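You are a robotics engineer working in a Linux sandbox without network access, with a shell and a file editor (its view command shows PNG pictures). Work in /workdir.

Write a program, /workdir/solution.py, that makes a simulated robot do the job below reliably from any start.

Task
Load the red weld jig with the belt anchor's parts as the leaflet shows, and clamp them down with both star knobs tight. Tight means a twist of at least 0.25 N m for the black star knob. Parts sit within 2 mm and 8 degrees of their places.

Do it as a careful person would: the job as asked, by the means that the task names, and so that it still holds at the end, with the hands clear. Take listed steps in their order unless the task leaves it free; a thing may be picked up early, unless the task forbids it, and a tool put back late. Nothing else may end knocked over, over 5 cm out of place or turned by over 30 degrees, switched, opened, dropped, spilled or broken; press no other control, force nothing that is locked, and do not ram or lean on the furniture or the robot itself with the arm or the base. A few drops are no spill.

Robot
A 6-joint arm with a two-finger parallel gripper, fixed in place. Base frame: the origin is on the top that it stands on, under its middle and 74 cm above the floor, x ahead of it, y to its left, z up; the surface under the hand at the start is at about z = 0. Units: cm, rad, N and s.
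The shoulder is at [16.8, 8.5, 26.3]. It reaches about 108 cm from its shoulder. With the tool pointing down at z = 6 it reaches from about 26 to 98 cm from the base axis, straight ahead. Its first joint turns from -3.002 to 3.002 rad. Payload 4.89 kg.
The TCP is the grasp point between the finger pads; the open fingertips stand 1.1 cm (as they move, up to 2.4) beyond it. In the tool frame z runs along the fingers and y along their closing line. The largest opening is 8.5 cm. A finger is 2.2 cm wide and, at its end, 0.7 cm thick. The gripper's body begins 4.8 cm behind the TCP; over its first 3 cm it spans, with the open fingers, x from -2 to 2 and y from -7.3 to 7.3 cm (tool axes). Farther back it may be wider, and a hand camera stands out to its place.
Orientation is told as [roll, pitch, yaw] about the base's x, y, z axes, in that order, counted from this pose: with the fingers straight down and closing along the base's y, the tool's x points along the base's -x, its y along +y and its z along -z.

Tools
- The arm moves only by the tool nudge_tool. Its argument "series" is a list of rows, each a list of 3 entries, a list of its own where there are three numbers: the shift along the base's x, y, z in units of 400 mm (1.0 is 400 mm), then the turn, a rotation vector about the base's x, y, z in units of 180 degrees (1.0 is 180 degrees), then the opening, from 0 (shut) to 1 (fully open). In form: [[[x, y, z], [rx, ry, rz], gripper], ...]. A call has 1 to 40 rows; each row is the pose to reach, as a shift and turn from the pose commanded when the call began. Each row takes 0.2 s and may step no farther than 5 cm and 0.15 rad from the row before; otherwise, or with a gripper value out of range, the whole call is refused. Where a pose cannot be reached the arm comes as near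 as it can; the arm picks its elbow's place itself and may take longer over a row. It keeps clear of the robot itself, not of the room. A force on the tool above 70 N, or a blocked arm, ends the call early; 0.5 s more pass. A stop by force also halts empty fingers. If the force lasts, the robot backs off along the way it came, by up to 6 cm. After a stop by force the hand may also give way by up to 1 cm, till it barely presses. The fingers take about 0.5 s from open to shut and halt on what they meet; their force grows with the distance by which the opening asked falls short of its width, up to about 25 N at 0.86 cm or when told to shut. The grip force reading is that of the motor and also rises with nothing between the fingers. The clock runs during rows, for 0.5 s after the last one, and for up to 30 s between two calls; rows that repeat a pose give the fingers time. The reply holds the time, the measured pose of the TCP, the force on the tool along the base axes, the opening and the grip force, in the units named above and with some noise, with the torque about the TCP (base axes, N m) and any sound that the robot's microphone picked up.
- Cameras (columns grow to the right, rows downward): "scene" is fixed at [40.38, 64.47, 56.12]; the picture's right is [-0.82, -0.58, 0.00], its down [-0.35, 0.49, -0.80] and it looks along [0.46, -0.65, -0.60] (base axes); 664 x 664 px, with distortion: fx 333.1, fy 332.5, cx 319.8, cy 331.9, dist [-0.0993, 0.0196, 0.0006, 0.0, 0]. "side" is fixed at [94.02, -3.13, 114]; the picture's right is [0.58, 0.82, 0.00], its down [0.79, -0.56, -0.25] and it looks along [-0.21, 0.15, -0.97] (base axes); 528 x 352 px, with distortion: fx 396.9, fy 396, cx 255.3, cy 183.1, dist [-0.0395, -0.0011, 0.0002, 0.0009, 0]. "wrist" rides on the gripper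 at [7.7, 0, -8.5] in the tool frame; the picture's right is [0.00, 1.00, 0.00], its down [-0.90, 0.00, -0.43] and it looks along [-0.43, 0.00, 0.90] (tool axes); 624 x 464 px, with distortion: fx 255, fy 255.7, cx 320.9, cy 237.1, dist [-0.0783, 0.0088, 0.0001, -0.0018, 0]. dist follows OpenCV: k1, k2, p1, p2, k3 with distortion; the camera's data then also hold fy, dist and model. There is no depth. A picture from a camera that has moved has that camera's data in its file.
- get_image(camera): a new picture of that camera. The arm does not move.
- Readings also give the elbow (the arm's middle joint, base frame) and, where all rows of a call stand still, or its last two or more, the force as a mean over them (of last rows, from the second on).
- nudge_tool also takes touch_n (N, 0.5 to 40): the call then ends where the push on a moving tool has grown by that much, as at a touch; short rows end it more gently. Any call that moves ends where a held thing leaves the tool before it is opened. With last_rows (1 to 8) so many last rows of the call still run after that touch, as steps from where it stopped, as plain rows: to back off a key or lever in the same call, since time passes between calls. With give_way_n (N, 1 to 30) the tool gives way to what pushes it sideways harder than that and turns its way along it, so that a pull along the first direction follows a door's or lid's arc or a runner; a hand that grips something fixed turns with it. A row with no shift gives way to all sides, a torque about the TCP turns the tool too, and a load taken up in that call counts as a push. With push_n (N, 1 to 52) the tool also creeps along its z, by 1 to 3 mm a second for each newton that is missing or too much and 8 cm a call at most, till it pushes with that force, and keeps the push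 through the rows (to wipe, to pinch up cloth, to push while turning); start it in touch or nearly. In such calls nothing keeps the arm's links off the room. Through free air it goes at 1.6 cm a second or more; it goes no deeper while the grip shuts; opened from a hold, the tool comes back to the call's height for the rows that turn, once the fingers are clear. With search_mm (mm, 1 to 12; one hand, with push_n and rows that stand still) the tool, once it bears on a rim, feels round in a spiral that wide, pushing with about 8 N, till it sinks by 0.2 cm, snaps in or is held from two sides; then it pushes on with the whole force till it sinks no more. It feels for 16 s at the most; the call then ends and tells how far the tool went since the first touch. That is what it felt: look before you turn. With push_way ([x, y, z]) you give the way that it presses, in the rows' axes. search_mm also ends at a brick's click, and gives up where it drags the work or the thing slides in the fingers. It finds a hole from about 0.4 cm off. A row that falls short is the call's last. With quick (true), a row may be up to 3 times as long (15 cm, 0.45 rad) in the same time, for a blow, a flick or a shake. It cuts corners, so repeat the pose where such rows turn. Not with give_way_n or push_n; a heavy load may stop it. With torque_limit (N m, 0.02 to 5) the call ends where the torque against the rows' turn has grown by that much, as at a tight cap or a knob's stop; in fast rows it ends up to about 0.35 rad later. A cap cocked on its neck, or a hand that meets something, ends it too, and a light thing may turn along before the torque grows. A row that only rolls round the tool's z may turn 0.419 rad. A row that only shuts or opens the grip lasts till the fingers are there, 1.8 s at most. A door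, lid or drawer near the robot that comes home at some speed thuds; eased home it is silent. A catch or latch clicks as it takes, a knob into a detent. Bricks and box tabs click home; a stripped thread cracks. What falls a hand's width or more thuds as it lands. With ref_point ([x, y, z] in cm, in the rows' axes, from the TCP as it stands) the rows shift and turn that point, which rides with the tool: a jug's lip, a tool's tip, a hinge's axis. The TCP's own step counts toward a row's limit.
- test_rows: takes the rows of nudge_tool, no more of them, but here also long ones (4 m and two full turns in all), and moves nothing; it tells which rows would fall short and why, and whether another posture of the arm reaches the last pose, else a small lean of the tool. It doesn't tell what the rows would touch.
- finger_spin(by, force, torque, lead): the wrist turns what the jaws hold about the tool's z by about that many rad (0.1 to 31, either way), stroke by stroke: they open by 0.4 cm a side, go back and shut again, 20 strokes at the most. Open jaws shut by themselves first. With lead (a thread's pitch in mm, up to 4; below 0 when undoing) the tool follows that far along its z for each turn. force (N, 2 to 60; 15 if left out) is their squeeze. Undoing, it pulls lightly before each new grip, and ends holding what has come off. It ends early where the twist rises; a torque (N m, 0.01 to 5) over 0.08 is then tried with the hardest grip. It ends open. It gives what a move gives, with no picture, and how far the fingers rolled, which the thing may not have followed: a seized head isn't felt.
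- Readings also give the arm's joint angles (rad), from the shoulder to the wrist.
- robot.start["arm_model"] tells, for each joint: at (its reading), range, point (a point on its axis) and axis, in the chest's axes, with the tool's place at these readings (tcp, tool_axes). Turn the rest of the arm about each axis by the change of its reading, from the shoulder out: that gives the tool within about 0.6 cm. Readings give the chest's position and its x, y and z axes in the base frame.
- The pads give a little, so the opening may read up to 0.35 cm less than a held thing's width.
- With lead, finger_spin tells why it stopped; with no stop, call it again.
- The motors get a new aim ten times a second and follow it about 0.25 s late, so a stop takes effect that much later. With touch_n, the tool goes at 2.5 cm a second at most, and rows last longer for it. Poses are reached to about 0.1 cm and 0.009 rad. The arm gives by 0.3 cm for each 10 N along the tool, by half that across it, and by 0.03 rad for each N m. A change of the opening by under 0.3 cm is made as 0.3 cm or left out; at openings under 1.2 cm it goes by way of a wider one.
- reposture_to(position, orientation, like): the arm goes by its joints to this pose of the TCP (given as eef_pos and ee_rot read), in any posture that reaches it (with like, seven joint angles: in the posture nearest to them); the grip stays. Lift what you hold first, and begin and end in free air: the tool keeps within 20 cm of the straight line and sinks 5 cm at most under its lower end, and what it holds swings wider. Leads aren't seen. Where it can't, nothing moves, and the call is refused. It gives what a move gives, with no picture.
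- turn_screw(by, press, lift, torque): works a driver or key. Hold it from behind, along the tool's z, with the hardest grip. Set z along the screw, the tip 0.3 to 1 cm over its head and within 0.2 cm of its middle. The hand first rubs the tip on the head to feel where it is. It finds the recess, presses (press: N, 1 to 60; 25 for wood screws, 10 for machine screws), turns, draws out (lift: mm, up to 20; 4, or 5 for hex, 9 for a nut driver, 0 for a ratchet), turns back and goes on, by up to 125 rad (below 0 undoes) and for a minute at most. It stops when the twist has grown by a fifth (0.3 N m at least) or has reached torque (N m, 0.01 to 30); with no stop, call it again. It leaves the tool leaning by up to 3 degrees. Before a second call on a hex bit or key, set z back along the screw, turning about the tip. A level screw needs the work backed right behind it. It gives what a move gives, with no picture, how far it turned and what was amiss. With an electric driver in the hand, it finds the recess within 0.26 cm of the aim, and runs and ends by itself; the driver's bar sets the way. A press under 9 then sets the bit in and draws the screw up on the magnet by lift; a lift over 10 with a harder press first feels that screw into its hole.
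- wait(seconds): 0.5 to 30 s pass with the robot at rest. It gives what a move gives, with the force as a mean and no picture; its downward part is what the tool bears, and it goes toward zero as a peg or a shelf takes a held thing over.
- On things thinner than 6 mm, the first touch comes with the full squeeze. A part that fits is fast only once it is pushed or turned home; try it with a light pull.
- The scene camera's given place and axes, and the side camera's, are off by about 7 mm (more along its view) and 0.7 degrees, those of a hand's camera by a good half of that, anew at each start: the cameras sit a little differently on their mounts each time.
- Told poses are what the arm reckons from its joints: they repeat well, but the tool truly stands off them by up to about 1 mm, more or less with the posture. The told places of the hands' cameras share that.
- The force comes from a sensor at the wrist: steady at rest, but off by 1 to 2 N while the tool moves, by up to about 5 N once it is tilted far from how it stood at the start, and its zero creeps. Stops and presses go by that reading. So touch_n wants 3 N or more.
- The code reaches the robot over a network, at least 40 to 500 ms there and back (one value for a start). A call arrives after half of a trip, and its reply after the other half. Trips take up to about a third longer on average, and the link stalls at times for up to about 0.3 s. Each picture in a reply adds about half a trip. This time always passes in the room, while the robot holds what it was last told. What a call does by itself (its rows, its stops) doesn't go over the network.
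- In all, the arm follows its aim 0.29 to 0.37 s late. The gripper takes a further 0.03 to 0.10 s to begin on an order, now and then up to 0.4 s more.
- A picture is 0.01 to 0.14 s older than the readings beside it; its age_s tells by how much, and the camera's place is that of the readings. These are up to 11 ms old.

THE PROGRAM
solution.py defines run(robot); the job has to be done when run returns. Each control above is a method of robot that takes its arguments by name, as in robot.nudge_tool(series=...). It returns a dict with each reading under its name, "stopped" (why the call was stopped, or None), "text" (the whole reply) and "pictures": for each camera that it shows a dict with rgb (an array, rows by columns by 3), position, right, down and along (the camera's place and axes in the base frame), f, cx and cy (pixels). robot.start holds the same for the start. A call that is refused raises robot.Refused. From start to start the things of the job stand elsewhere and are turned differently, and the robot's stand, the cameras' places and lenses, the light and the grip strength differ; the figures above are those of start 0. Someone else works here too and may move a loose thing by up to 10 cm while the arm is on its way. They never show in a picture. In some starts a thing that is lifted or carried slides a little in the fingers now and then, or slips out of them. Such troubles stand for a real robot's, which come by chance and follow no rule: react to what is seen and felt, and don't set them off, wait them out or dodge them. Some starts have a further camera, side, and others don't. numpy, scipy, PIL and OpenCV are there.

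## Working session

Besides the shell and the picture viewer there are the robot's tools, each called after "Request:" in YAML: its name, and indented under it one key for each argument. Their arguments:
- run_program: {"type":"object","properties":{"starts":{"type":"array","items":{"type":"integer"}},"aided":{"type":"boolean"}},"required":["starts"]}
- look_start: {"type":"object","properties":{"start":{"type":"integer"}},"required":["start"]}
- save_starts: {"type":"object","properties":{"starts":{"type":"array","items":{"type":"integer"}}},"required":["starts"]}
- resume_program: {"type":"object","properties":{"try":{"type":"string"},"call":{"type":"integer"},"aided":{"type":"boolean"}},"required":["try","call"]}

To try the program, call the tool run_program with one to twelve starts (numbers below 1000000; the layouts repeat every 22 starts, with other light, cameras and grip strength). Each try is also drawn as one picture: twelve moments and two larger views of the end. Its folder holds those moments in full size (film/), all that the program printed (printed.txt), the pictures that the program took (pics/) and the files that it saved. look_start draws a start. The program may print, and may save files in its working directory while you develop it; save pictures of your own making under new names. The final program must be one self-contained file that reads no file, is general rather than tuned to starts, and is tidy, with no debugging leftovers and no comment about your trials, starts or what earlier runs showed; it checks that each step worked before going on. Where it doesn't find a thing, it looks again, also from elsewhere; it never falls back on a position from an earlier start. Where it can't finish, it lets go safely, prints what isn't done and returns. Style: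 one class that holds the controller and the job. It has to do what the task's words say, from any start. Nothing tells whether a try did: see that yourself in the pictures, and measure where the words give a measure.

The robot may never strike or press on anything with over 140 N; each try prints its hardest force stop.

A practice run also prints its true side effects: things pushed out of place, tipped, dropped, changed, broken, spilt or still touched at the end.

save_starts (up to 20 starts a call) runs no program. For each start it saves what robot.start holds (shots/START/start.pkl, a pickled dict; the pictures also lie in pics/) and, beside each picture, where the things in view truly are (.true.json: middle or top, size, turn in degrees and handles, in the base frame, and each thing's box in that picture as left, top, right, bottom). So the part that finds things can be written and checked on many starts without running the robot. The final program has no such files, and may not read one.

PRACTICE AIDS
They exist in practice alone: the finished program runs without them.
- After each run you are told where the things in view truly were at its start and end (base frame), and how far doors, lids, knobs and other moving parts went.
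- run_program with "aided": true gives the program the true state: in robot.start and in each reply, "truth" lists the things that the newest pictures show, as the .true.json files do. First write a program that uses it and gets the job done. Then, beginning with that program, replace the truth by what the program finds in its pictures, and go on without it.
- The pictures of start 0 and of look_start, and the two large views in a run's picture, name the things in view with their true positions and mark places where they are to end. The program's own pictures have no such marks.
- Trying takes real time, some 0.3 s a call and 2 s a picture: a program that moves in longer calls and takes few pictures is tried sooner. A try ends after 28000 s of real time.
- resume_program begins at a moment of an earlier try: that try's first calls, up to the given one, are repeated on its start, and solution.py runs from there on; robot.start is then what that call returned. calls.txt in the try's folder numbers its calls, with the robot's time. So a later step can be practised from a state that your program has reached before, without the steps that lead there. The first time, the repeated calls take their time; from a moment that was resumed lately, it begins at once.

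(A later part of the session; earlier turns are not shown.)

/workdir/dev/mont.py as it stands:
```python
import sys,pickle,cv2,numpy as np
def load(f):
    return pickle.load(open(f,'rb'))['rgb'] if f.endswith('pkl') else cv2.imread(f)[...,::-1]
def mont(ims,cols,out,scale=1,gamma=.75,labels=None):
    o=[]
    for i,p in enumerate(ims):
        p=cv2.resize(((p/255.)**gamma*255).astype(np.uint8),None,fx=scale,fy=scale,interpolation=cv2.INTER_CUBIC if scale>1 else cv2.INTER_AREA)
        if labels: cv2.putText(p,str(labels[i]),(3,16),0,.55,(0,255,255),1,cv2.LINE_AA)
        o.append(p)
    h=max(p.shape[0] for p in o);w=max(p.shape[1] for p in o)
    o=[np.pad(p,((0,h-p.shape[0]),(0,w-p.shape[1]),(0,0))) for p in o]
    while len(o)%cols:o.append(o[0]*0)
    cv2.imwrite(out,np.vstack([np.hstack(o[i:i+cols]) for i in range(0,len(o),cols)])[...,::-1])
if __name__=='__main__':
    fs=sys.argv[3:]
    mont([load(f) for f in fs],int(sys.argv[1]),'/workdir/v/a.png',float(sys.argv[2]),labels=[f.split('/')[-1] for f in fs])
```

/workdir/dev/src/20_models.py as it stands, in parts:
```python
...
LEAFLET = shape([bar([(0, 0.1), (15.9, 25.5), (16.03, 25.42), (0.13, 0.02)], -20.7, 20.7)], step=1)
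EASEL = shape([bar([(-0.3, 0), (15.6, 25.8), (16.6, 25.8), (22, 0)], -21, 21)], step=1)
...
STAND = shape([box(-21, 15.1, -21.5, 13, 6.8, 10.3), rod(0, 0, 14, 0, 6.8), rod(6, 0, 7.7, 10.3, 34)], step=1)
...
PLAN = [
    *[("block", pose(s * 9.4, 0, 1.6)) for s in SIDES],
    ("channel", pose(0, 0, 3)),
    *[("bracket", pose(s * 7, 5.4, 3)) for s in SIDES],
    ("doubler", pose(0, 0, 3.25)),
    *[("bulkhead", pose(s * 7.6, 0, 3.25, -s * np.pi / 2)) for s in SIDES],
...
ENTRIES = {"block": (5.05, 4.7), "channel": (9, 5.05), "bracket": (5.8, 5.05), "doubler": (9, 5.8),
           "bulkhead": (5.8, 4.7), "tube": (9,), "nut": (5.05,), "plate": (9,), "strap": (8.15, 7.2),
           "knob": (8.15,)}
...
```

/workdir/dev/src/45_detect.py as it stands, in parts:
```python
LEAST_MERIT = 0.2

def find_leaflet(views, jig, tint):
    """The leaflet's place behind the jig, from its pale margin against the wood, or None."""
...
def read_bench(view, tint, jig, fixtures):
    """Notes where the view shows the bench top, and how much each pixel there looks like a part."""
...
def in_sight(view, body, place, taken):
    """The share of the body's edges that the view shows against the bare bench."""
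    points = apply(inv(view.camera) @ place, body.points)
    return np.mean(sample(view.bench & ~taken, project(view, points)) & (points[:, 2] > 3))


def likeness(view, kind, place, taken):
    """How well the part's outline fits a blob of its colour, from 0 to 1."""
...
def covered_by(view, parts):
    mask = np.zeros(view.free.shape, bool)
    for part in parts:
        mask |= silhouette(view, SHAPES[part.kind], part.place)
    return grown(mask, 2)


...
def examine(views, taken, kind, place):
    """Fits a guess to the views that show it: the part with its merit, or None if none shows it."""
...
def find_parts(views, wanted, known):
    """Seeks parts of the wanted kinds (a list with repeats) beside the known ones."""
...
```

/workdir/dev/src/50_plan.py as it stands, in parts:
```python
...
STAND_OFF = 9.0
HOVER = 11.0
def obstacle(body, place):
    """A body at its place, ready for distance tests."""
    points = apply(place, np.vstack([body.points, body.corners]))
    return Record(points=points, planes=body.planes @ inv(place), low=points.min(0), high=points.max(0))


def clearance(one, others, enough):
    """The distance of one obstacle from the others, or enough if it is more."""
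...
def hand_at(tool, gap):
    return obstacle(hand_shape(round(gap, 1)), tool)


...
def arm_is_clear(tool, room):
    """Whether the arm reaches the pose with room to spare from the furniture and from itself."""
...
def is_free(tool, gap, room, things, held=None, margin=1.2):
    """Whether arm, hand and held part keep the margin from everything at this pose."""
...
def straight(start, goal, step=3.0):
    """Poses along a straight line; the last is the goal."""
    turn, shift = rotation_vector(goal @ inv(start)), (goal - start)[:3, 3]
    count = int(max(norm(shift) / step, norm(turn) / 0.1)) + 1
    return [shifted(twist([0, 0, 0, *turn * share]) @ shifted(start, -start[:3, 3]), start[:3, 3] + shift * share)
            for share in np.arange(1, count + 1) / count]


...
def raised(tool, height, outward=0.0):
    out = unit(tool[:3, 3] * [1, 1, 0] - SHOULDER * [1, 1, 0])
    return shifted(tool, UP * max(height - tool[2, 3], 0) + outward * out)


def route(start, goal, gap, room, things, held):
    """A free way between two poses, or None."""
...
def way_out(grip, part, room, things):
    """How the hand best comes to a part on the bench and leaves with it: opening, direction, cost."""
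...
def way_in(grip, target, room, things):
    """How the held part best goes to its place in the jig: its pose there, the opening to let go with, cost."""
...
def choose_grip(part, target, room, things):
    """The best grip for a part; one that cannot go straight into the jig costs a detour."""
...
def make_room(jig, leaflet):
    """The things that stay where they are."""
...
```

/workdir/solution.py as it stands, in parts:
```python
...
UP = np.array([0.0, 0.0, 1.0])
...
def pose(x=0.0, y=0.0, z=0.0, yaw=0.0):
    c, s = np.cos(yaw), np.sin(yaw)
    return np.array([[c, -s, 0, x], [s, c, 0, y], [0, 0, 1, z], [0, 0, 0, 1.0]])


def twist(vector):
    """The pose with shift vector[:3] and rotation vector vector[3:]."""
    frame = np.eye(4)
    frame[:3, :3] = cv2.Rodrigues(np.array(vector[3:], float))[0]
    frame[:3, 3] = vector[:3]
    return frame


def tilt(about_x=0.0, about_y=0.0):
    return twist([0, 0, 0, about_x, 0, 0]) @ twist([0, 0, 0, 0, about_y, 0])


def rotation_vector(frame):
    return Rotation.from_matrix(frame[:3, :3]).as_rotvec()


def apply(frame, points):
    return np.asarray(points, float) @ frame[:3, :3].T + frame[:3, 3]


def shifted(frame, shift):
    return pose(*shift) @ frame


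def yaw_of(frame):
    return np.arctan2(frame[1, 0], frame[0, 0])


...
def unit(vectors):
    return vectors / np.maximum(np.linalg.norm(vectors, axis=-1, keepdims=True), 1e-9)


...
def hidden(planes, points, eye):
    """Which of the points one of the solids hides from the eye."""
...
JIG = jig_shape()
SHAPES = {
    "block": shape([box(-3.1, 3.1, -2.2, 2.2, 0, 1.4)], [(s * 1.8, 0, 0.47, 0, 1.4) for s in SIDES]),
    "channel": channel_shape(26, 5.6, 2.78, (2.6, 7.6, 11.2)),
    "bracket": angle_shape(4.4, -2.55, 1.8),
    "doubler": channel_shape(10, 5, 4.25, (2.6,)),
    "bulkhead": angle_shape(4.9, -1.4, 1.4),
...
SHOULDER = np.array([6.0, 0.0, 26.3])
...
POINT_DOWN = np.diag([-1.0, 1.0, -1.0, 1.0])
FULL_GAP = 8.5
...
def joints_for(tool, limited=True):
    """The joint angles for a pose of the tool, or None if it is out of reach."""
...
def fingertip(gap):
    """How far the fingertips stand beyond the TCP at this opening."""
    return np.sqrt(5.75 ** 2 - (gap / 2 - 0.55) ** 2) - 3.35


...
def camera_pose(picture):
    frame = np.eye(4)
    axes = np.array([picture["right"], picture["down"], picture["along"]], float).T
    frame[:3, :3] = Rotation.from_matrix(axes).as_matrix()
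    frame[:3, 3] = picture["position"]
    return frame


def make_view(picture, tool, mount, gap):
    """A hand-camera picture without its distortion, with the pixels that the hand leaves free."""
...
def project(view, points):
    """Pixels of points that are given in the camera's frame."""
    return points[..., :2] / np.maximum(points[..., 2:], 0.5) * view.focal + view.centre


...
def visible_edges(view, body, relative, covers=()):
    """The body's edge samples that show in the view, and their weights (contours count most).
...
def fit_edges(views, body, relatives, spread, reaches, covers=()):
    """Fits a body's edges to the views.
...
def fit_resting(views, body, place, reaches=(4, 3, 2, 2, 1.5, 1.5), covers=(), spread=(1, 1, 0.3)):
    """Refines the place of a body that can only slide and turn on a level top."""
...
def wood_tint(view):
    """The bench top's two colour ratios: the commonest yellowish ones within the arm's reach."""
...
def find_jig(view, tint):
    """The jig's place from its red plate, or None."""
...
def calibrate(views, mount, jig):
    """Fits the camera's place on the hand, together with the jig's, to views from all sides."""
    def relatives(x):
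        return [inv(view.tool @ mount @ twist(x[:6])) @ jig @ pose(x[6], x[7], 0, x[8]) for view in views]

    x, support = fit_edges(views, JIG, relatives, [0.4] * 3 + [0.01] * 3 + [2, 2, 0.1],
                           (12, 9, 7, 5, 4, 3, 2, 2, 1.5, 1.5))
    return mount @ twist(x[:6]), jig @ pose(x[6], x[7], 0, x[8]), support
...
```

```bash
cd /workdir/dev; cat > src/60_job.py <<'E'
# ----------------------------------------------------------------------------------------------
# The controller and the job
# ----------------------------------------------------------------------------------------------

SURVEY = ((-36, 8), (-30, -10), (0, -10), (30, -10), (36, 8), (0, 8))
OUTSKIRTS = ((-48, -12), (-45, 22), (-25, 12), (0, -20), (25, 12), (45, 22), (48, -12), (-32, 36), (32, 36))
TOUCH = 7.0


class Trouble(Exception):
    """A step did not work."""


class JigLoader:
    """Finds the parts with the hand's camera and loads them into the jig one by one."""

    def __init__(self, robot):
        self.robot = robot
        self.reading = robot.start
        self.told_mount = inv(self.tool) @ camera_pose(robot.start["pictures"]["wrist"])
        self.mount = self.told_mount
        self.gap = FULL_GAP
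        self.jig = self.leaflet = self.tint = self.held = None
        self.room = make_room(None, None)
        self.loose, self.loaded = [], []

    # Moving

    @property
    def tool(self):
        frame = pose(*self.reading["eef_pos"])
        frame[:3, :3] = Rotation.from_euler("xyz", self.reading["ee_rot"]).as_matrix()
        return frame @ POINT_DOWN

    def things(self, but=None):
        return [obstacle(SHAPES[part.kind], part.place) for part in self.loose + self.loaded if part is not but]

    def follow(self, path, **guard):
        """Runs the tool through the poses; tells whether it came to the last one."""
        opening = 0.0 if self.held else self.gap / FULL_GAP
        for first in range(0, len(path), 40):
            stretch, start = path[first:first + 40], self.tool
            rows = [[((step - start)[:3, 3] / 40).tolist(), (rotation_vector(step @ inv(start)) / np.pi).tolist(),
                     opening] for step in stretch]
            self.reading = self.robot.nudge_tool(series=rows, **guard)
            if self.reading["stopped"] or norm((self.tool - stretch[-1])[:3, 3]) > 0.5:
                return False
        return True

    def move(self, path):
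        if not self.follow([*path, path[-1]]):
            raise Trouble("the arm stopped on its way")

    def set_gap(self, gap):
        self.gap = gap
        self.follow([self.tool])

    def travel(self, goal, gap=None):
        """Goes to a pose by a free way."""
        widest = self.held.width if self.held else max(self.gap, gap or 0)
        path = route(self.tool, goal, widest, self.room, self.things(), self.held)
        if path is None:
            raise Trouble("there is no free way")
        self.gap = gap or self.gap
        self.move(path)

    # Looking

    def fixtures(self):
        return [(JIG, self.jig), (EASEL, self.leaflet), (STAND, np.eye(4))]

    def look(self):
        picture = self.robot.get_image(camera="wrist")["pictures"]["wrist"]
        tool = camera_pose(picture) @ inv(self.told_mount)
        view = make_view(picture, tool, self.mount, self.reading["finger_gap"])
        if self.leaflet is not None:
            read_bench(view, self.tint, self.jig, self.fixtures())
        return view

    def look_at(self, point, span, yaws=np.arange(12) * np.pi / 6, leans=(0.1, -0.1, 0.3, -0.3, 0.5, -0.5, 0.7, -0.7)):
        """A view of the point from this far, or None if the arm can't get one."""
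        now, options = joints_for(self.tool, False), []
        blockers = [thing.planes for thing in (self.room.stand, *self.room.furniture)]
        for yaw, (rank, lean) in product(yaws, enumerate(leans)):
            tool = pose(yaw=yaw) @ tilt(0, lean) @ POINT_DOWN
            tool = shifted(tool, point - apply(tool @ self.mount, span * unit(np.array([0, -0.2, 1]))))
            options.append((0.15 * abs(joints_for(tool, False) - now).sum() + 0.25 * rank, tool))
        things = self.things()
        for _, tool in sorted(options, key=lambda option: option[0]):
            eye = (tool @ self.mount)[:3, 3]
            if (is_free(tool, FULL_GAP, self.room, things, margin=2.0)
                    and not any(hidden(planes, point[None] + UP, eye)[0] for planes in blockers)):
                self.travel(tool, FULL_GAP)
                return self.look()
        return None

    def find_bench(self):
        """Finds the jig and the leaflet, fits the camera's mount, and returns views of the bench."""
        self.travel(raised(self.tool, 45, 6), FULL_GAP)
        for turn in (0, -0.6, 0.5, -1.1):
            self.travel(pose(*SHOULDER[:2], 0, turn) @ pose(54, -8, 56) @ tilt(0, 0.3) @ POINT_DOWN)
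            overview = self.look()
            self.tint = wood_tint(overview)
            self.jig = find_jig(overview, self.tint)
            if self.jig is not None:
                break
        else:
            raise Trouble("the jig is not in sight")
        self.room = make_room(self.jig, None)
        yaws = sorted(yaw_of(self.jig) + np.arange(4) * np.pi / 2,
                      key=lambda yaw: joints_for(pose(*self.jig[:2, 3], 18, yaw) @ POINT_DOWN, False)[5])
        middle = apply(self.jig, [0, -1, 2])
        views = [self.look_at(middle, 27, (yaw, yaw - 0.3, yaw + 0.3), (0, 0.2, -0.2)) for yaw in yaws]
        views = self.fit_mount([overview, *filter(None, views)])
        leaflet = find_leaflet(views, self.jig, self.tint)
        if leaflet is None:
            raise Trouble("the leaflet is not in sight")
        self.leaflet, self.room = leaflet, make_room(self.jig, leaflet)
        survey = list(filter(None, (self.look_at(apply(self.jig, [*spot, 0]), 38) for spot in SURVEY)))
        self.fit_mount(views + survey)
        self.leaflet = fit_resting(views + survey, LEAFLET, leaflet)[0]
        self.room = make_room(self.jig, self.leaflet)
        for view in survey:
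            read_bench(view, self.tint, self.jig, self.fixtures())
        return survey

    def fit_mount(self, views):
        self.mount, self.jig, support = calibrate(views, self.mount, self.jig)
        if support < 0.4:
            raise Trouble("the views of the jig do not agree")
        for view in views:
            view.camera = view.tool @ self.mount
        return views

    def missing(self):
        kinds = [kind for kind, _ in PLAN]
        for part in self.loose + self.loaded:
            kinds.remove(part.kind)
        return kinds

    def update(self, views):
        """Forgets the parts that have gone from their places and adds those that are newly in sight."""
        for part in list(self.loose):
            others = [other for other in self.loose if other is not part]
            if is_gone(views[-1], part, others):
                self.loose = others
        if self.missing():
            self.loose += find_parts(views, self.missing(), self.loose)

    def search(self, kind, around=None):
        """Looks over the bench, first round a point, till a missing part of this kind shows."""
        spots = [apply(self.jig, [*spot, 0]) for spot in SURVEY + OUTSKIRTS]
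        if around is not None:
            spots = [around, around] + sorted(spots, key=lambda spot: norm(spot - around))
        count, views = self.missing().count(kind), []
        for number, spot in enumerate(spots):
            if not count or self.missing().count(kind) < count:
                return
            view = self.look_at(spot, 32, np.pi * (number + np.linspace(0, 1, 6, endpoint=False)))
            if view:
                views = [*views[-2:], view]
                self.update(views)

    # Taking and setting down

    def plan_pick(self, kind, target):
        """The part of this kind that is best to take, with its grip."""
        if not any(part.kind == kind for part in self.loose):
            self.search(kind)
        parts = [part for part in self.loose if part.kind == kind]
        if not parts:
            raise Trouble(f"no {kind} is in sight")
        plans = [(part, choose_grip(part, target, self.room, self.things(but=part))) for part in parts]
        plans = [plan for plan in plans if plan[1]]
        if not plans:
            raise Trouble(f"the {kind} cannot be gripped")
        return min(plans, key=lambda plan: plan[1].cost)

    def pick(self, part, grip):
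        """Takes a part up from the bench; tells whether it is in the hand."""
        way = grip.lift.way
        self.travel(shifted(part.place @ inv(grip.hold), way * STAND_OFF), max(grip.lift.gap, 3.0))
        view = self.look()
        others = [other for other in self.loose if other is not part]
        seen = examine([view], [covered_by(view, others)], part.kind, part.place)
        if seen is None or seen.merit < SURE_MERIT:
            self.loose = others
            self.search(part.kind, part.place[:3, 3] * [1, 1, 0])
            return False
        part.place = seen.place
        self.update([view])
        grip.lift = way_out(grip, part, self.room, self.things(but=part))
        if grip.lift is None:
            return False
        tool, way, self.gap = part.place @ inv(grip.hold), grip.lift.way, grip.lift.gap
        above = shifted(tool, way * STAND_OFF)
        self.move([*straight(self.tool, above), *straight(above, shifted(tool, way * 5))])
        if not self.follow([*straight(self.tool, tool, 0.4), tool], touch_n=TOUCH):
            self.move(straight(self.tool, above, 1.5))
            return False
        self.held, self.loose = grip, [other for other in self.loose if other is not part]
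        grip.tool = self.tool
        self.follow([self.tool])
        self.follow([self.tool] * 2)
        self.move([*straight(self.tool, shifted(tool, way), 0.4), *straight(shifted(tool, way), above, 2)])
        return True

    def let_go(self, gap, way):
        """Opens the fingers a little and draws the hand back."""
        self.held = None
        self.set_gap(gap)
        start = self.tool
        clear = shifted(start, way * 2)
        self.move([*straight(start, clear, 0.7), *straight(clear, shifted(start, way * STAND_OFF), 2.5)])

    def park(self):
        """Sets the held part down on a free spot in easy reach, to take it anew."""
        grip = self.held
        for tool in parking_spots(grip, self.jig, self.room, self.things()):
            self.travel(shifted(tool, UP * STAND_OFF))
            self.move(straight(self.tool, shifted(tool, UP * 4)))
            self.follow([*straight(self.tool, shifted(tool, UP * 0.6), 0.4),
                         *straight(shifted(tool, UP * 0.6), shifted(tool, -UP * 0.05), 0.15)], touch_n=5)
            place = self.tool @ grip.hold
            self.let_go(min(grip.lift.gap + 1, FULL_GAP), UP)
            self.set_gap(FULL_GAP)
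            self.update([self.look()])
            self.search(grip.kind, place[:3, 3] * [1, 1, 0]) if not any(
                norm((part.place - place)[:2, 3]) < 6 for part in self.loose if part.kind == grip.kind) else None
            return
        raise Trouble("there is no free spot on the bench")

    # Loading

    def sight_jig(self, view):
        """The jig's place as this view shows it, so that the arm's own errors cancel."""
        covers = [(SHAPES[part.kind], part.place) for part in self.loaded]
        if self.held:
            covers.append((SHAPES[self.held.kind], view.tool @ self.held.hold))
        relative = inv(view.camera) @ self.jig
        x, support = fit_edges([view], JIG, lambda x: [relative @ pose(*x)], (0.1, 0.1, 0.05, 0.003),
                               (3, 2, 2, 1.5), covers)
        return self.jig @ pose(*x) if support > 0.4 and norm(x[:3]) < 0.4 else self.jig

    def insert(self, target):
        """Lowers the held part onto its pins; tells whether it came to its seat."""
        grip = self.held
        entry = way_in(grip, self.jig @ target, self.room, self.things())
        if entry is None:
            return False
        local = inv(self.jig) @ entry.place
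        for offset in RETRIES:
            self.travel(shifted(self.jig @ local, UP * (HOVER - local[2, 3])) @ inv(grip.hold))
            view = self.look()
            grip.hold, support = fit_hold(view, self.mount, grip)
            if support < 0.3:
                raise Trouble("the part is not in the hand")
            jig = self.sight_jig(view)
            path = [jig @ pose(*offset) @ step @ inv(grip.hold) for step in descent(grip.kind, local)]
            self.move(straight(self.tool, path[0]))
            self.follow(path[1:], touch_n=TOUCH)
            height = (inv(jig) @ self.tool @ grip.hold)[2, 3] - local[2, 3]
            if grip.kind == "knob":
                self.tighten()
            if height < 0.25 or grip.kind == "knob":
                self.let_go(entry.gap, UP)
                self.loaded.append(Record(kind=grip.kind, place=self.jig @ local))
                return True
            self.move(straight(self.tool, shifted(self.tool, UP * (HOVER - local[2, 3] - height)), 1.0))
        return False

    def tighten(self):
        for _ in range(4):
            self.reading = self.robot.finger_spin(by=25, lead=1.25, torque=0.4)
            print(self.reading["text"])
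            if self.reading["stopped"]:
                break

    def load(self, kind, target):
        for _ in range(6):
            part, grip = self.plan_pick(kind, self.jig @ target)
            if self.pick(part, grip):
                if grip.direct and self.insert(target):
                    return
                self.park()
        raise Trouble(f"the {kind} does not go in")

    def work(self):
        self.update(self.find_bench())
        for kind, target in PLAN:
            self.load(kind, target)


def run(robot):
    JigLoader(robot).work()
E
cat >> src/45_detect.py <<'E'


def is_gone(view, part, others):
    """Whether the view shows the part's place without the part."""
    taken = covered_by(view, others)
    return (in_sight(view, SHAPES[part.kind], part.place, taken) > 0.7
            and norm((view.camera - part.place)[:3, 3]) < 45 and likeness(view, part.kind, part.place, taken) < 0.25)


def fit_hold(view, mount, grip):
    """The held part's pose in the tool's frame, and how well the view bears it out."""
    pivot = pose(0, 0, fingertip(grip.width) - 0.6)

    def slid(x, start):
        return pivot @ twist(x) @ inv(pivot) @ start

    def fit(start):
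        x, support = fit_edges([view], SHAPES[grip.kind], lambda x: [inv(mount) @ slid(x, start)],
                               (0.3, 0.1, 0.15, 0.005, 0.05, 0.01), (5, 4, 3, 2, 2, 1.5))
        return slid(x, start), support

    return fit(grip.hold)
E
sed -i 's/^LEAST_MERIT = 0.2/LEAST_MERIT, SURE_MERIT = 0.3, 0.35/' src/45_detect.py
cat >> src/50_plan.py <<'E'


def descent(kind, place):
    """The part's poses in the jig's frame from above down to its seat, in short steps where it may touch."""
    steps, height, seat = [], HOVER, place[2, 3] - 0.12
    while height > seat:
        aside = 0.12 if kind == "bracket" and height > 5.5 else 0.0
        steps.append(shifted(place, [0, aside, height - place[2, 3]]))
        wary = height < seat + 0.7 or any(-0.6 < height - entry < 0.65 for entry in ENTRIES[kind])
        height -= 0.15 if wary else 0.45
    return [*steps, shifted(place, -0.12 * UP)]


def parking_spots(grip, jig, room, things):
    """Tool poses that set the held part down as it lay, on a free spot in easy reach; best first."""
    size = norm(SHAPES[grip.kind].corners[:, :2], axis=1).max()
    rim = np.vstack([thing.points for thing in things + room.fixed])[:, :2]
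    spots = apply(jig, [(x, y, 0) for x in range(-44, 45, 2) for y in range(-18, 21, 2)])
    spare = cdist(spots[:, :2], rim).min(1) - size
    radius = norm(spots[:, :2] - SHOULDER[:2], axis=1)
    origin = (grip.tool @ grip.hold)[:3, 3] * [1, 1, 0]
    costs = 0.5 * np.maximum(6 - spare, 0) + 0.1 * np.maximum(abs(radius - 58) - 18, 0) + 0.015 * norm(spots - origin, axis=1)
    for k in np.argsort(costs):
        if spare[k] > 1.0 and 32 < radius[k] < 86:
            for turn in (0, 0.5, -0.5, 1.0, -1.0, 1.6, -1.6, 2.3, -2.3, 3.1):
                tool = pose(*spots[k], turn) @ shifted(grip.tool, -origin)
                part = obstacle(SHAPES[grip.kind], tool @ grip.hold)
                if (arm_is_clear(tool, room) and is_free(shifted(tool, UP * STAND_OFF), FULL_GAP, room, things)
                        and clearance(part, room.fixed, 1.0) >= 1.0
                        and all(clearance(hand_at(shifted(tool, UP * rise), min(grip.lift.gap + 1, FULL_GAP)),
                                          room.fixed + things, 1.0) >= 1.0 for rise in (0, 3, 6))):
                    yield tool
E
sed -i 's/^TOUCH = 7.0/TOUCH = 7.0\nRETRIES = ((0, 0), (0, 0), (0, 0.12), (0, -0.12), (0.15, 0), (-0.15, 0))/' src/60_job.py
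cat > src/90_debug.py <<'E'


import pickle, time, traceback, copy
np.set_printoptions(precision=2, suppress=True, linewidth=200)
LOG = open('log.txt', 'w'); T0 = time.time(); CALLS = [0]; NV = [0]; ME = []
def log(*a):
    print('[%d t%.0f r%.0f]' % (CALLS[0], ME[0].reading.get('t', 0) if ME else 0, time.time() - T0), *a, file=LOG, flush=True)
def six(T): return '%s %s' % (T[:3, 3].round(2), (rotation_vector(T) * 57.3).round(1))
class Spy:
    def __init__(s, r): s.r = r; s.start = r.start; s.Refused = r.Refused
    def __getattr__(s, n):
        def f(**k):
            CALLS[0] += 1; o = getattr(s.r, n)(**k)
            if n != 'get_image' and (o['stopped'] or n != 'nudge_tool' or 'reach' in o['text'] or 'sound' in o['text'].lower() or 'heard' in o['text']):
                log('  !', n, o['stopped'], '|', ' '.join(l for l in o['text'].split('\n') if not l.startswith(('joint', 'elbow', 'chest')))[:600])
            elif n == 'nudge_tool' and 'touch_n' in k: log('  guarded end F', o['ft_force'], 'gap', o['finger_gap'])
            return o
        return f
def wrapf(name, show):
    f = globals()[name]
    def g(*a, **k):
        o = f(*a, **k); show(o, *a, **k); return o
    globals()[name] = g
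def overlay(view, items, name):
    im = np.clip(view.tones * 150, 0, 255).astype(np.uint8); im = cv2.resize(im, None, fx=2, fy=2, interpolation=cv2.INTER_CUBIC)
    for body, rel, col in items:
        for q in project(view, apply(rel, body.points[visible_edges(view, body, rel)[0]])): cv2.circle(im, tuple(np.rint(q * 2 + .5).astype(int)), 1, col, -1)
    cv2.imwrite('o%03d_%s.jpg' % (NV[0], name), im[..., ::-1])
def s_hold(o, view, mount, grip):
    log('  hold', grip.kind, 'sup %.2f' % o[1], 'd', (o[0] - grip.hold)[:3, 3], (rotation_vector(o[0] @ inv(grip.hold)) * 57.3).round(1), 'gap', view.gap)
    overlay(view, [(SHAPES[grip.kind], inv(mount) @ o[0], (255, 0, 0))], 'hold')
wrapf('fit_hold', s_hold)
wrapf('find_parts', lambda o, views, wanted, known: log('  find', wanted if len(wanted) < 6 else len(wanted), '->', [(p.kind, p.place[:2, 3].round(1).tolist(), round(float(p.merit), 2)) for p in o]))
def s_ex(o, views, taken, kind, place):
    if traceback.extract_stack()[-3].name not in ('find_parts', '<listcomp>'):
        log('  seen', kind, o and ('%.2f' % o.merit, (o.place - place)[:2, 3], round(57.3 * yaw_of(o.place @ inv(place)), 1)))
        if o: overlay(views[0], [(SHAPES[kind], inv(views[0].camera) @ o.place, (255, 0, 0))], 'seen')
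wrapf('examine', s_ex)
class Debug(JigLoader):
    def state(s): return {k: v for k, v in s.__dict__.items() if k not in ('robot', 'reading')}
    def look(s):
        v = JigLoader.look(s); NV[0] += 1; return v
    def load(s, kind, target):
        n = len(s.loaded); pickle.dump(s.state(), open('st%02d_c%d.pkl' % (n, CALLS[0]), 'wb'))
        if n == 0: pickle.dump(dict(jig=s.jig, leaflet=s.leaflet, parts=[(p.kind, p.place) for p in s.loose]), open('world.pkl', 'wb'))
        log('LOAD', n, kind); return JigLoader.load(s, kind, target)
    def pick(s, part, grip):
        T = part.place @ inv(grip.hold)
        log(' pick', part.kind, part.place[:2, 3], 'lean %.0f w %.1f skew %.1f gap %.1f cost %.1f' % (57.3 * np.arccos(min(1, -T[2, 2])), grip.width, grip.skew, grip.lift.gap, grip.cost), 'direct' if grip.direct else 'park')
        o = JigLoader.pick(s, part, grip); log(' picked', o, 'gap', s.reading['finger_gap'], 'F', s.reading['ft_force']); return o
    def sight_jig(s, view):
        j = JigLoader.sight_jig(s, view); log('  jig', six(inv(s.jig) @ j)); return j
    def let_go(s, gap, way):
        if s.held: log('  let go at', six(inv(s.jig) @ s.tool @ s.held.hold), 'F', s.reading['ft_force'], 'gap %.1f' % gap)
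        return JigLoader.let_go(s, gap, way)
def run(robot):
    j = Debug(Spy(robot)); ME.append(j)
    try:
        if RESUME:
            j.__dict__.update(pickle.load(open(RESUME, 'rb'))); CALLS[0] = int(RESUME.split('_c')[-1][:-4])
            for kind, target in PLAN[len(j.loaded):]: j.load(kind, target)
        else: j.work()
    except BaseException:
        log(traceback.format_exc()); print(traceback.format_exc()[-300:])
    log('END')
E
cat > build.sh <<'E'
#!/bin/bash
# build.sh [resume pickle]
cd /workdir/dev
(for f in src/[0-6]*.py; do cat $f; echo; echo; done; echo "RESUME = '$1'"; cat src/90_debug.py) > ../solution.py
python3 -m py_compile ../solution.py
E
chmod +x build.sh; sed -i 's/def __init__(self, robot):\n        self.robot/&/' src/60_job.py
python3 - <<'E'
p='/workdir/dev/src/90_debug.py'; s=open(p).read()
s=s.replace("    j = Debug(Spy(robot)); ME.append(j)","    spy = Spy(robot)\n    if RESUME and 'wrist' not in robot.start.get('pictures', {}): spy.start = dict(robot.start, pictures=robot.get_image(camera='wrist')['pictures'])\n    j = Debug(spy); ME.append(j)")
open(p,'w').write(s)
E
./build.sh
```

```text
(no output)
```

Request:
run_program:
  starts: [1]

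```text
start 1: the program ran to its end; ended at 447 s after 186 calls; force stops 0; side effects: none; picture: runs/009_start1/film.png
truly, at the start (base frame, cm): long channel middle [63.4, 1.5, 1.4], turned 40.0 degrees; deep doubler middle [21.4, 7.0, 2.1], turned -25.0 degrees; shallow closing plate middle [63.0, 45.1, 0.7], turned -97.0 degrees; copper backing block middle [31.0, 12.4, 0.7], turned -119.0 degrees; black bulkhead middle [50.0, -12.3, 2.0], turned -117.0 degrees; gold angle bracket middle [31.1, -3.1, 2.0], turned -13.0 degrees; crush tube middle [19.0, -4.5, 2.0], turned -116.0 degrees; square weld nut middle [33.1, -12.6, 0.5], turned 132.0 degrees; square weld nut middle [45.5, -23.0, 0.5], turned -168.0 degrees; yellow strap clamp middle [22.7, -19.6, 0.7], turned -176.0 degrees; copper backing block middle [69.2, 36.5, 0.7], turned 57.0 degrees; black bulkhead middle [43.1, 25.0, 2.0], turned 44.0 degrees; gold angle bracket middle [79.8, 36.4, 2.0], turned 168.0 degrees; crush tube middle [78.0, 22.8, 2.0], turned -153.0 degrees; square weld nut middle [71.1, 23.4, 0.5], turned -104.0 degrees; square weld nut middle [49.7, 35.3, 0.5], turned -108.0 degrees
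truly, at the end (base frame, cm): long channel middle [49.9, 13.8, 4.4], turned 45.0 degrees; deep doubler middle [49.9, 13.8, 5.4], turned 45.0 degrees; shallow closing plate middle [63.0, 45.1, 0.7], turned -97.0 degrees; copper backing block middle [56.5, 20.4, 2.3], turned -135.0 degrees; black bulkhead middle [44.5, 8.4, 5.2], turned -45.0 degrees; gold angle bracket middle [51.3, 22.3, 5.0], turned -135.0 degrees; crush tube middle [19.0, -4.5, 2.0], turned -116.0 degrees; square weld nut middle [33.1, -12.6, 0.5], turned 132.0 degrees; square weld nut middle [45.5, -23.0, 0.5], turned -168.0 degrees; yellow strap clamp middle [22.7, -19.6, 0.7], turned -176.0 degrees; copper backing block middle [43.2, 7.2, 2.3], turned -135.0 degrees; black bulkhead middle [55.2, 19.2, 5.2], turned 135.0 degrees; gold angle bracket middle [41.3, 12.5, 5.0], turned -135.0 degrees; crush tube middle [73.2, 19.8, 0.9], turned 108.0 degrees; square weld nut middle [71.1, 23.4, 0.5], turned -104.0 degrees; square weld nut middle [49.7, 35.3, 0.5], turned -108.0 degrees
~~~~~~~~^^^^^^^^^^^^^^^^^^^^^^^^^^^^^^^^^^^^^^^^^^^^^^^^^^^^^^^^^^^^^^^^^^^^^^^^
  File "solution.py", line 1118, in travel
    self.move(path)
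    ~~~~~~~~~^^^^^^
  File "solution.py", line 1105, in move
    raise Trouble("the arm stopped on its way")
<run_path>.Trouble: the arm stopped on its way
```

```bash
cd /workdir/runs/009_start1; cut -c1-330 log.txt | head -110; wc -l /workdir/solution.py
```

```text
[15 t27 r41]   find 19 -> [('strap', [22.7, -19.5], 0.86), ('block', [69.3, 36.6], 0.81), ('strap', [83.9, 24.3], 0.85), ('block', [31.1, 12.4], 0.84), ('knob', [43.5, -7.4], 0.72), ('knob', [72.4, 29.8], 0.73), ('bulkhead', [50.0, -12.3], 0.67), ('nut', [71.1, 23.4], 0.68), ('nut', [49.8, 35.3], 0.68), ('tube', [19.1, -4.6], 0.
[15 t27 r41] LOAD 0 block
[15 t27 r44]  pick block [69.27 36.58] lean 17 w 4.4 skew 0.0 gap 6.2 cost 2.0 direct
[17 t44 r55]   seen block ('0.88', array([-0.18, -0.07]), np.float64(0.4))
[19 t46 r59]   guarded end F [0.0, 0.5, 1.3] gap 6.19
[22 t56 r66]  picked True gap 4.39 F [0.1, 0.5, -2.2]
[24 t62 r76]   hold block sup 0.86 d [-0.05  0.05  0.05] [-0.  -0.1 -0. ] gap 4.39
[24 t62 r76]   jig [0.16 0.1  0.  ] [0. 0. 0.]
[26 t63 r86]   ! nudge_tool stopped in row 30: the force on the tool changed by as much as was asked; the commanded pose now lies on the row's line, as far along as the tool got | t: 70.4 eef_pos: [42.34, 6.29, 4.29] ee_rot: [0.003, -0.3, 0.787] ft_force: [-0.3, 0.0, -3.5] ft_torque: [-0.06, -0.01, -0.03] finger_gap: 4.39 finger
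[26 t70 r86]   let go at [-9.25  0.12  1.62] [   0.2    0.3 -179.8] F [-0.3, 0.0, -3.5] gap 5.6
[28 t74 r90] LOAD 1 block
[28 t74 r91]  pick block [31.14 12.38] lean 17 w 6.2 skew 0.0 gap 8.0 cost 2.1 direct
[30 t79 r95]   seen block ('0.81', array([ 0.02, -0.02]), np.float64(0.2))
[32 t81 r98]   guarded end F [0.8, 0.3, 0.4] gap 8.09
[35 t90 r104]  picked True gap 6.19 F [0.8, 0.2, -3.5]
[37 t93 r110]   hold block sup 0.66 d [-0.24  0.05  0.35] [-0.  -5.   0.3] gap 6.19
[37 t93 r110]   jig [-0.02 -0.02 -0.04] [ 0.  0. -0.]
[39 t95 r118]   ! nudge_tool stopped in row 25: the force on the tool changed by as much as was asked; the commanded pose now lies on the row's line, as far along as the tool got | t: 100.3 eef_pos: [57.62, 19.29, 6.66] ee_rot: [0.003, 0.384, -0.778] ft_force: [1.7, -1.1, -3.1] ft_torque: [-0.14, -0.11, -0.04] finger_gap: 6.19 f
[42 t104 r125]   hold block sup 0.77 d [-0.07 -0.    0.06] [-0.  -1.6  0. ] gap 6.19
[42 t104 r125]   jig [-0.01  0.01 -0.04] [ 0.  0. -0.]
[44 t106 r134]   ! nudge_tool stopped in row 25: the force on the tool changed by as much as was asked; the commanded pose now lies on the row's line, as far along as the tool got | t: 111.5 eef_pos: [57.64, 19.25, 6.64] ee_rot: [-0.002, 0.412, -0.791] ft_force: [2.2, -1.4, -3.3] ft_torque: [-0.11, 0.03, -0.03] finger_gap: 6.19 
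[47 t116 r142]   hold block sup 0.75 d [-0.    0.01  0.01] [ 0.  -0.2 -0. ] gap 6.19
[47 t116 r142]   jig [-0.02 -0.01 -0.04] [0. 0. 0.]
[49 t117 r151]   ! nudge_tool stopped in row 23: the force on the tool changed by as much as was asked; the commanded pose now lies on the row's line, as far along as the tool got | t: 122.6 eef_pos: [57.49, 19.5, 7.06] ee_rot: [0.004, 0.421, -0.778] ft_force: [1.0, -0.1, -2.8] ft_torque: [-0.04, 0.08, 0.04] finger_gap: 6.19 fin
[52 t127 r159]   hold block sup 0.76 d [-0.  0.  0.] [ 0. -0. -0.] gap 6.19
[52 t127 r159]   jig [ 0.01 -0.03 -0.06] [0. 0. 0.]
[54 t128 r168]   ! nudge_tool stopped in row 25: the force on the tool changed by as much as was asked; the commanded pose now lies on the row's line, as far along as the tool got | t: 133.8 eef_pos: [57.72, 19.28, 6.62] ee_rot: [0.002, 0.417, -0.778] ft_force: [0.6, 0.2, -3.7] ft_torque: [-0.04, 0.07, 0.03] finger_gap: 6.19 fin
[57 t138 r177]   hold block sup 0.75 d [ 0.    0.   -0.01] [ 0.   0.1 -0. ] gap 6.19
[57 t138 r177]   jig [-0.04  0.02 -0.03] [ 0.  0. -0.]
[59 t139 r185]   ! nudge_tool stopped in row 24: the force on the tool changed by as much as was asked; the commanded pose now lies on the row's line, as far along as the tool got | t: 145.0 eef_pos: [57.75, 19.38, 6.73] ee_rot: [0.0, 0.417, -0.782] ft_force: [0.9, -0.8, -3.1] ft_torque: [-0.02, 0.0, -0.03] finger_gap: 6.19 fing
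[62 t149 r192]   hold block sup 0.76 d [ 0.   -0.   -0.01] [ 0. -0. -0.] gap 6.19
[62 t149 r192]   jig [-0.03  0.01 -0.04] [0. 0. 0.]
[64 t151 r201]   ! nudge_tool stopped in row 23: the force on the tool changed by as much as was asked; the commanded pose now lies on the row's line, as far along as the tool got | t: 156.0 eef_pos: [57.41, 19.25, 7.04] ee_rot: [0.005, 0.419, -0.78] ft_force: [0.8, -0.6, -3.3] ft_torque: [-0.08, -0.03, -0.02] finger_gap: 6.19 f
[68 t164 r217]   guarded end F [-0.4, 0.7, 0.4] gap 6.19
[68 t168 r217]   let go at [-40.04 -17.98  -0.48] [-6.9 -0.7 16.1] F [-0.4, 0.7, 0.4] gap 8.5
[72 t173 r222]   find ['block'] -> [('block', [34.1, -27.1], 0.77)]
[72 t173 r223]  pick block [ 34.05 -27.11] lean 17 w 4.4 skew 0.0 gap 6.2 cost 1.9 direct
[74 t178 r230]   seen block ('0.60', array([-0.04,  0.23]), np.float64(0.7))
[76 t181 r234]   guarded end F [-0.6, 0.6, 1.6] gap 6.24
[79 t190 r242]  picked True gap 4.39 F [-0.3, 0.3, -2.5]
[81 t194 r252]   hold block sup 0.82 d [0.   0.08 0.08] [ 0.  -1.2 -0.1] gap 4.39
[81 t194 r252]   jig [ 0.11  0.09 -0.02] [ 0.  0. -0.]
[83 t196 r261]   guarded end F [-0.3, 1.0, -1.3] gap 4.39
[83 t203 r261]   let go at [9.52 0.11 1.57] [ 0.   0.1 -0.1] F [-0.3, 1.0, -1.3] gap 5.6
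[85 t206 r265] LOAD 2 channel
[85 t206 r265]  pick channel [63.49  1.46] lean 0 w 5.6 skew 0.0 gap 7.4 cost 0.0 direct
[87 t209 r269]   seen channel ('0.72', array([0.05, 0.18]), np.float64(-0.1))
[89 t212 r273]   guarded end F [-0.2, 0.6, 0.5] gap 7.49
[92 t221 r281]  picked True gap 5.59 F [0.0, 0.5, -5.5]
[94 t224 r285]   hold channel sup 0.73 d [ 0.11  0.05 -0.03] [ 0.1 -0.  -0. ] gap 5.59
[94 t224 r285]   jig [ 0.13  0.07 -0.03] [ 0.  0. -0.]
[96 t225 r293]   ! nudge_tool stopped in row 31: the force on the tool changed by as much as was asked; the commanded pose now lies on the row's line, as far along as the tool got | t: 232.2 eef_pos: [50.07, 14.0, 5.76] ee_rot: [-0.002, 0.0, 0.779] ft_force: [-0.2, -0.2, -4.7] ft_torque: [0.0, 0.0, 0.01] finger_gap: 5.59 finger_
[96 t232 r293]   let go at [0.13 0.1  3.07] [-0.2 -0.  -0.3] F [-0.2, -0.2, -4.7] gap 6.8
[98 t236 r296] LOAD 3 bracket
[98 t236 r296]  pick bracket [79.99 36.82] lean 0 w 0.2 skew 0.0 gap 2.0 cost 0.6 direct
[100 t240 r301]   seen bracket ('0.67', array([0.08, 0.01]), np.float64(-2.5))
[102 t242 r304]   guarded end F [0.2, 0.3, 0.8] gap 2.03
[105 t251 r312]  picked True gap 0.23 F [0.0, 0.4, -1.0]
[107 t255 r319]   hold bracket sup 0.84 d [-0.01  0.05  0.02] [-0.  0.  0.] gap 0.23
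[107 t255 r319]   jig [ 0.12  0.09 -0.01] [ 0.  0. -0.]
[109 t256 r327]   ! nudge_tool stopped in row 29: the force on the tool changed by as much as was asked; the commanded pose now lies on the row's line, as far along as the tool got | t: 262.9 eef_pos: [42.9, 11.08, 8.4] ee_rot: [0.003, 0.005, 0.782] ft_force: [0.5, 0.4, 0.9] ft_torque: [-0.07, 0.02, 0.0] finger_gap: 0.23 finger_
[109 t263 r327]   let go at [-6.91  5.55  3.01] [ 0.2  0.3 -0.2] F [0.5, 0.4, 0.9] gap 1.4
[111 t266 r331] LOAD 4 bracket
[111 t266 r331]  pick bracket [31.1 -3.5] lean 9 w 0.2 skew 0.0 gap 2.0 cost 1.2 direct
[113 t274 r337]   seen bracket ('0.72', array([-0.18,  0.1 ]), np.float64(-1.5))
[115 t276 r340]   guarded end F [0.5, 0.6, 0.3] gap 2.08
[118 t285 r348]  picked True gap 0.23 F [0.2, 0.4, -1.0]
[120 t293 r357]   hold bracket sup 0.82 d [ 0.02  0.02 -0.06] [-0.   0.9 -0. ] gap 0.23
[120 t293 r357]   jig [ 0.11  0.07 -0.01] [ 0.  0. -0.]
[122 t295 r365]   guarded end F [-0.7, 0.1, 4.6] gap 0.23
[122 t301 r365]   let go at [7.07 5.44 3.05] [-0.1  0.2 -0.2] F [-0.7, 0.1, 4.6] gap 1.4
[124 t305 r369] LOAD 5 doubler
[124 t305 r369]  pick doubler [21.44  7.03] lean 31 w 5.0 skew 0.0 gap 6.8 cost 1.8 direct
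[126 t309 r374]   seen doubler ('0.73', array([0.01, 0.02]), np.float64(-0.2))
[128 t311 r378]   guarded end F [0.7, 0.3, 0.5] gap 6.84
[131 t320 r386]  picked True gap 4.99 F [0.4, 0.6, -2.7]
[133 t324 r391]   hold doubler sup 0.74 d [-0.01  0.06 -0.02] [-0.   0.3  0. ] gap 4.99
[133 t324 r391]   jig [ 0.11  0.06 -0.04] [ 0.  0. -0.]
[135 t325 r400]   guarded end F [-2.2, 2.0, 3.8] gap 4.99
[135 t332 r400]   let go at [0.11 0.09 3.24] [  0.3  -0.2 179.7] F [-2.2, 2.0, 3.8] gap 6.2
[137 t336 r402] LOAD 6 bulkhead
[137 t336 r402]  pick bulkhead [ 50.04 -12.35] lean 0 w 0.2 skew 0.0 gap 2.0 cost 0.1 direct
[139 t339 r407]   seen bulkhead ('0.69', array([0.06, 0.22]), np.float64(-0.7))
[141 t341 r410]   guarded end F [0.2, 0.0, 0.8] gap 2.03
[144 t350 r415]  picked True gap 0.23 F [0.4, -0.2, -0.8]
[146 t353 r420]   hold bulkhead sup 0.65 d [0.02 0.07 0.05] [0.  0.3 0.2] gap 0.23
[146 t353 r420]   jig [ 0.01  0.19 -0.04] [0. 0. 0.]
[148 t355 r427]   guarded end F [-2.4, -2.1, 1.9] gap 0.23
[148 t362 r427]   let go at [-7.66  0.2   3.22] [ 0.1  0.2 89.7] F [-2.4, -2.1, 1.9] gap 1.4
[150 t366 r430] LOAD 7 bulkhead
[150 t366 r430]  pick bulkhead [43.19 24.96] lean 0 w 0.2 skew 0.0 gap 2.0 cost 0.0 direct
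[152 t374 r436]   seen bulkhead ('0.70', array([-0.19,  0.01]), np.float64(0.4))
[154 t376 r439]   guarded end F [-0.3, -0.5, 0.4] gap 2.08
[157 t385 r444]  picked True gap 0.23 F [-0.4, 0.4, -0.9]
[159 t389 r449]   hold bulkhead sup 0.81 d [-0.13  0.06  0.06] [ 0.  -0.3  0.2] gap 0.23
[159 t389 r449]   jig [-0.03 -0.01 -0.  ] [0. 0. 0.]
[161 t390 r454]   ! nudge_tool stopped in row 17: the force on the tool changed by as much as was asked; the commanded pose now lies on the row's line, as far along as the tool got | t: 394.5 eef_pos: [54.34, 18.24, 10.17] ee_rot: [0.004, 0.007, -0.787] ft_force: [0.3, -0.1, 1.6] ft_torque: [-0.02, 0.05, 0.02] finger_gap: 0.23 f
[164 t398 r461]   hold bulkhead sup 0.82 d [-0.02  0.01  0.06] [ 0.   0.1 -0. ] gap 0.23
[164 t398 r461]   jig [-0.01 -0.   -0.  ] [0. 0. 0.]
[166 t400 r466]   ! nudge_tool stopped in row 17: the force on the tool changed by as much as was asked; the commanded pose now lies on the row's line, as far along as the tool got | t: 404.0 eef_pos: [54.27, 18.31, 10.2] ee_rot: [-0.004, 0.004, -0.779] ft_force: [0.0, 0.2, 1.4] ft_torque: [0.0, 0.02, 0.02] finger_gap: 0.23 fing
[169 t408 r473]   hold bulkhead sup 0.83 d [-0.01  0.    0.03] [-0.   0.  -0.1] gap 0.23
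[169 t408 r473]   jig [-0.01  0.02 -0.01] [ 0.  0. -0.]
[171 t409 r481]   ! nudge_tool stopped in row 16: the force on the tool changed by as much as was asked; the commanded pose now lies on the row's line, as far along as the tool got | t: 413.3 eef_pos: [54.18, 18.4, 10.18] ee_rot: [0.005, 0.005, -0.787] ft_force: [0.4, 0.3, 0.9] ft_torque: [-0.06, 0.07, 0.0] finger_gap: 0.23 fing
[174 t417 r488]   hold bulkhead sup 0.83 d [-0.01  0.    0.02] [-0.  -0.1 -0. ] gap 0.23
[174 t417 r488]   jig [ 0.01 -0.   -0.  ] [0. 0. 0.]
[176 t419 r497]   guarded end F [-0.3, 0.4, 0.1] gap 0.23
[176 t425 r497]   let go at [ 7.58 -0.14  3.13] [ -0.4  -0.  -90.1] F [-0.3, 0.4, 0.1] gap 1.4
[178 t430 r500] LOAD 8 tube
[178 t430 r502]  pick tube [78.09 22.84] lean 0 w 2.0 skew 0.0 gap 3.8 cost 0.0 direct
[180 t434 r508]   seen tube ('0.47', array([-0.13, -0.08]), np.float64(0.4))
1418 /workdir/solution.py
```

View /workdir/runs/009_start1/film.png

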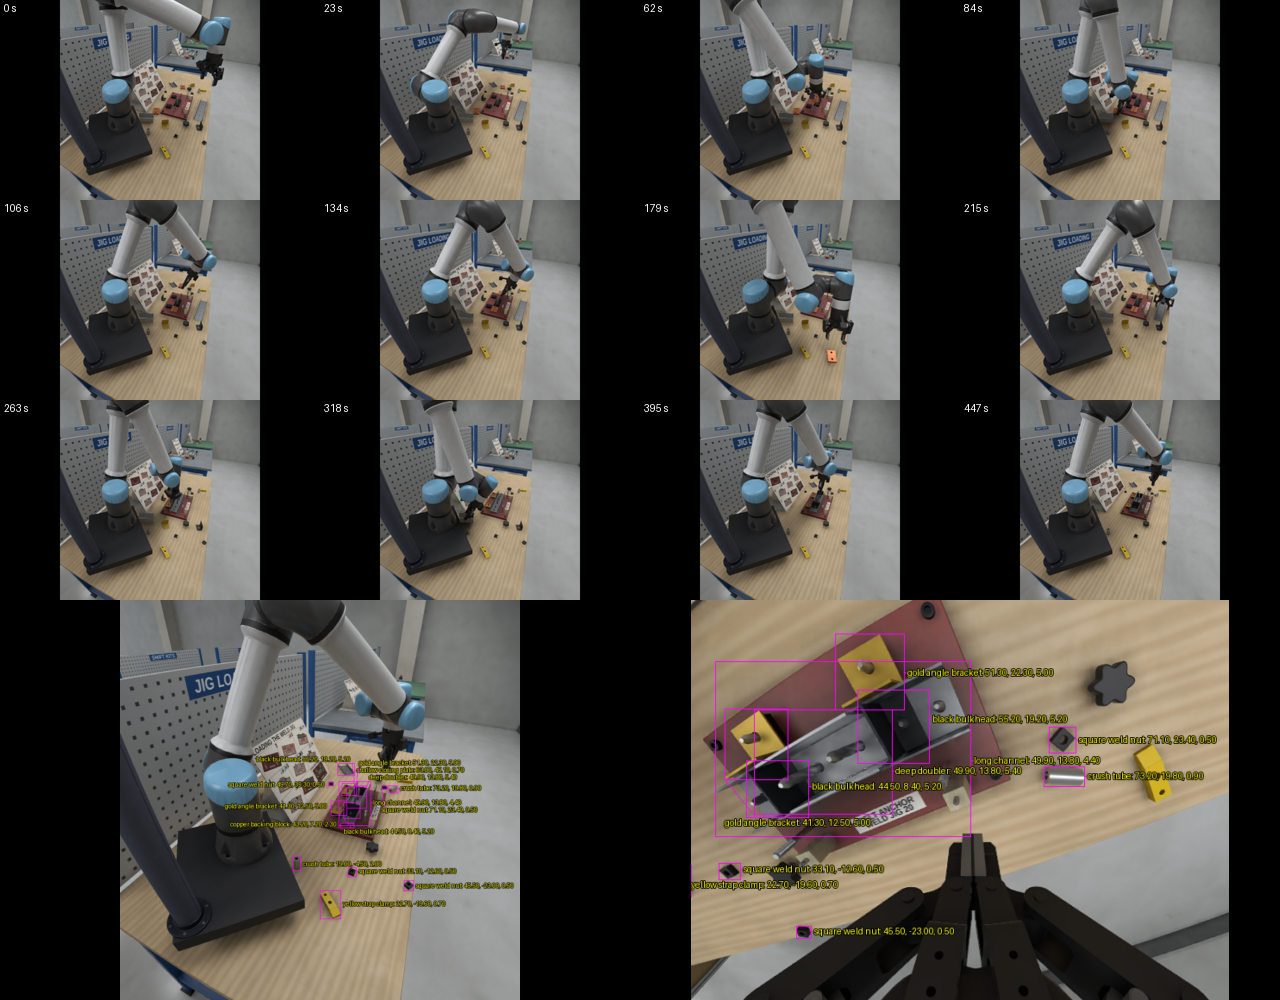

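```bash
cd /workdir/runs/009_start1; tail -n +111 log.txt | cut -c1-420 | head -5; ls *.jpg | tr '\n' ' '; ls pics | head -8; cat pics/$(ls pics | grep json | sed -n 3p) | tr -d ' \n' | cut -c1-500; cd /workdir/dev; cat > crop.py <<'E'
import sys,cv2,numpy as np
from mont import mont
x0,y0,x1,y1=map(int,sys.argv[3].split(','))
mont([cv2.imread(f)[y0:y1,x0:x1,::-1] for f in sys.argv[4:]],int(sys.argv[1]),'/workdir/v/a.png',float(sys.argv[2]),gamma=1,labels=[f.split('/')[-1] for f in sys.argv[4:]])
E
R=../runs/009_start1; python3 crop.py 3 1 410,340,1010,820 $(ls $R/o*hold.jpg | sed -n '1p;2p;3p;13p;14p;15p')
```

```text
[182 t436 r512]   guarded end F [-0.2, 0.2, 0.4] gap 3.8
[185 t445 r519]  picked True gap 1.95 F [0.2, -0.1, -0.7]
[186 t445 r521]   ! nudge_tool stopped in row 7: the held thing left the tool; the commanded pose is now the measured one | t: 447.4 eef_pos: [63.17, 15.68, 16.27] ee_rot: [0.005, 0.0, -1.194] ft_force: [-0.1, 0.3, 0.2] ft_torque: [-0.06, 0.0, 0.0] finger_gap: 0.0 finger_force: 30.8 heard: thud stopped in row 7: the held thing left the tool; the commanded pose is now the measured one
[186 t447 r521] Traceback (most recent call last):
  File "solution.py", line 1415, in run
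o008_seen.jpg o009_hold.jpg o010_seen.jpg o011_hold.jpg o012_hold.jpg o013_hold.jpg o014_hold.jpg o015_hold.jpg o016_hold.jpg o018_seen.jpg o019_hold.jpg o020_seen.jpg o021_hold.jpg o022_seen.jpg o023_hold.jpg o024_seen.jpg o025_hold.jpg o026_seen.jpg o027_hold.jpg o028_seen.jpg o029_hold.jpg o030_seen.jpg o031_hold.jpg o032_hold.jpg o033_hold.jpg o034_hold.jpg o035_seen.jpg 000_scene.json
000_scene.png
000_side.json
000_side.png
000_wrist.json
000_wrist.png
003_wrist.json
003_wrist.png
{"position":[46.09,-6.14,38.12],"right":[-0.0005,1.0,-0.0004],"down":[0.9028,0.0006,0.43],"along":[0.43,-0.0002,-0.9028],"f":255.0,"cx":320.9,"cy":237.1,"fy":255.7,"dist":[-0.0783,0.0088,0.0001,-0.0018,0],"model":"radial","age_s":0.021}
```

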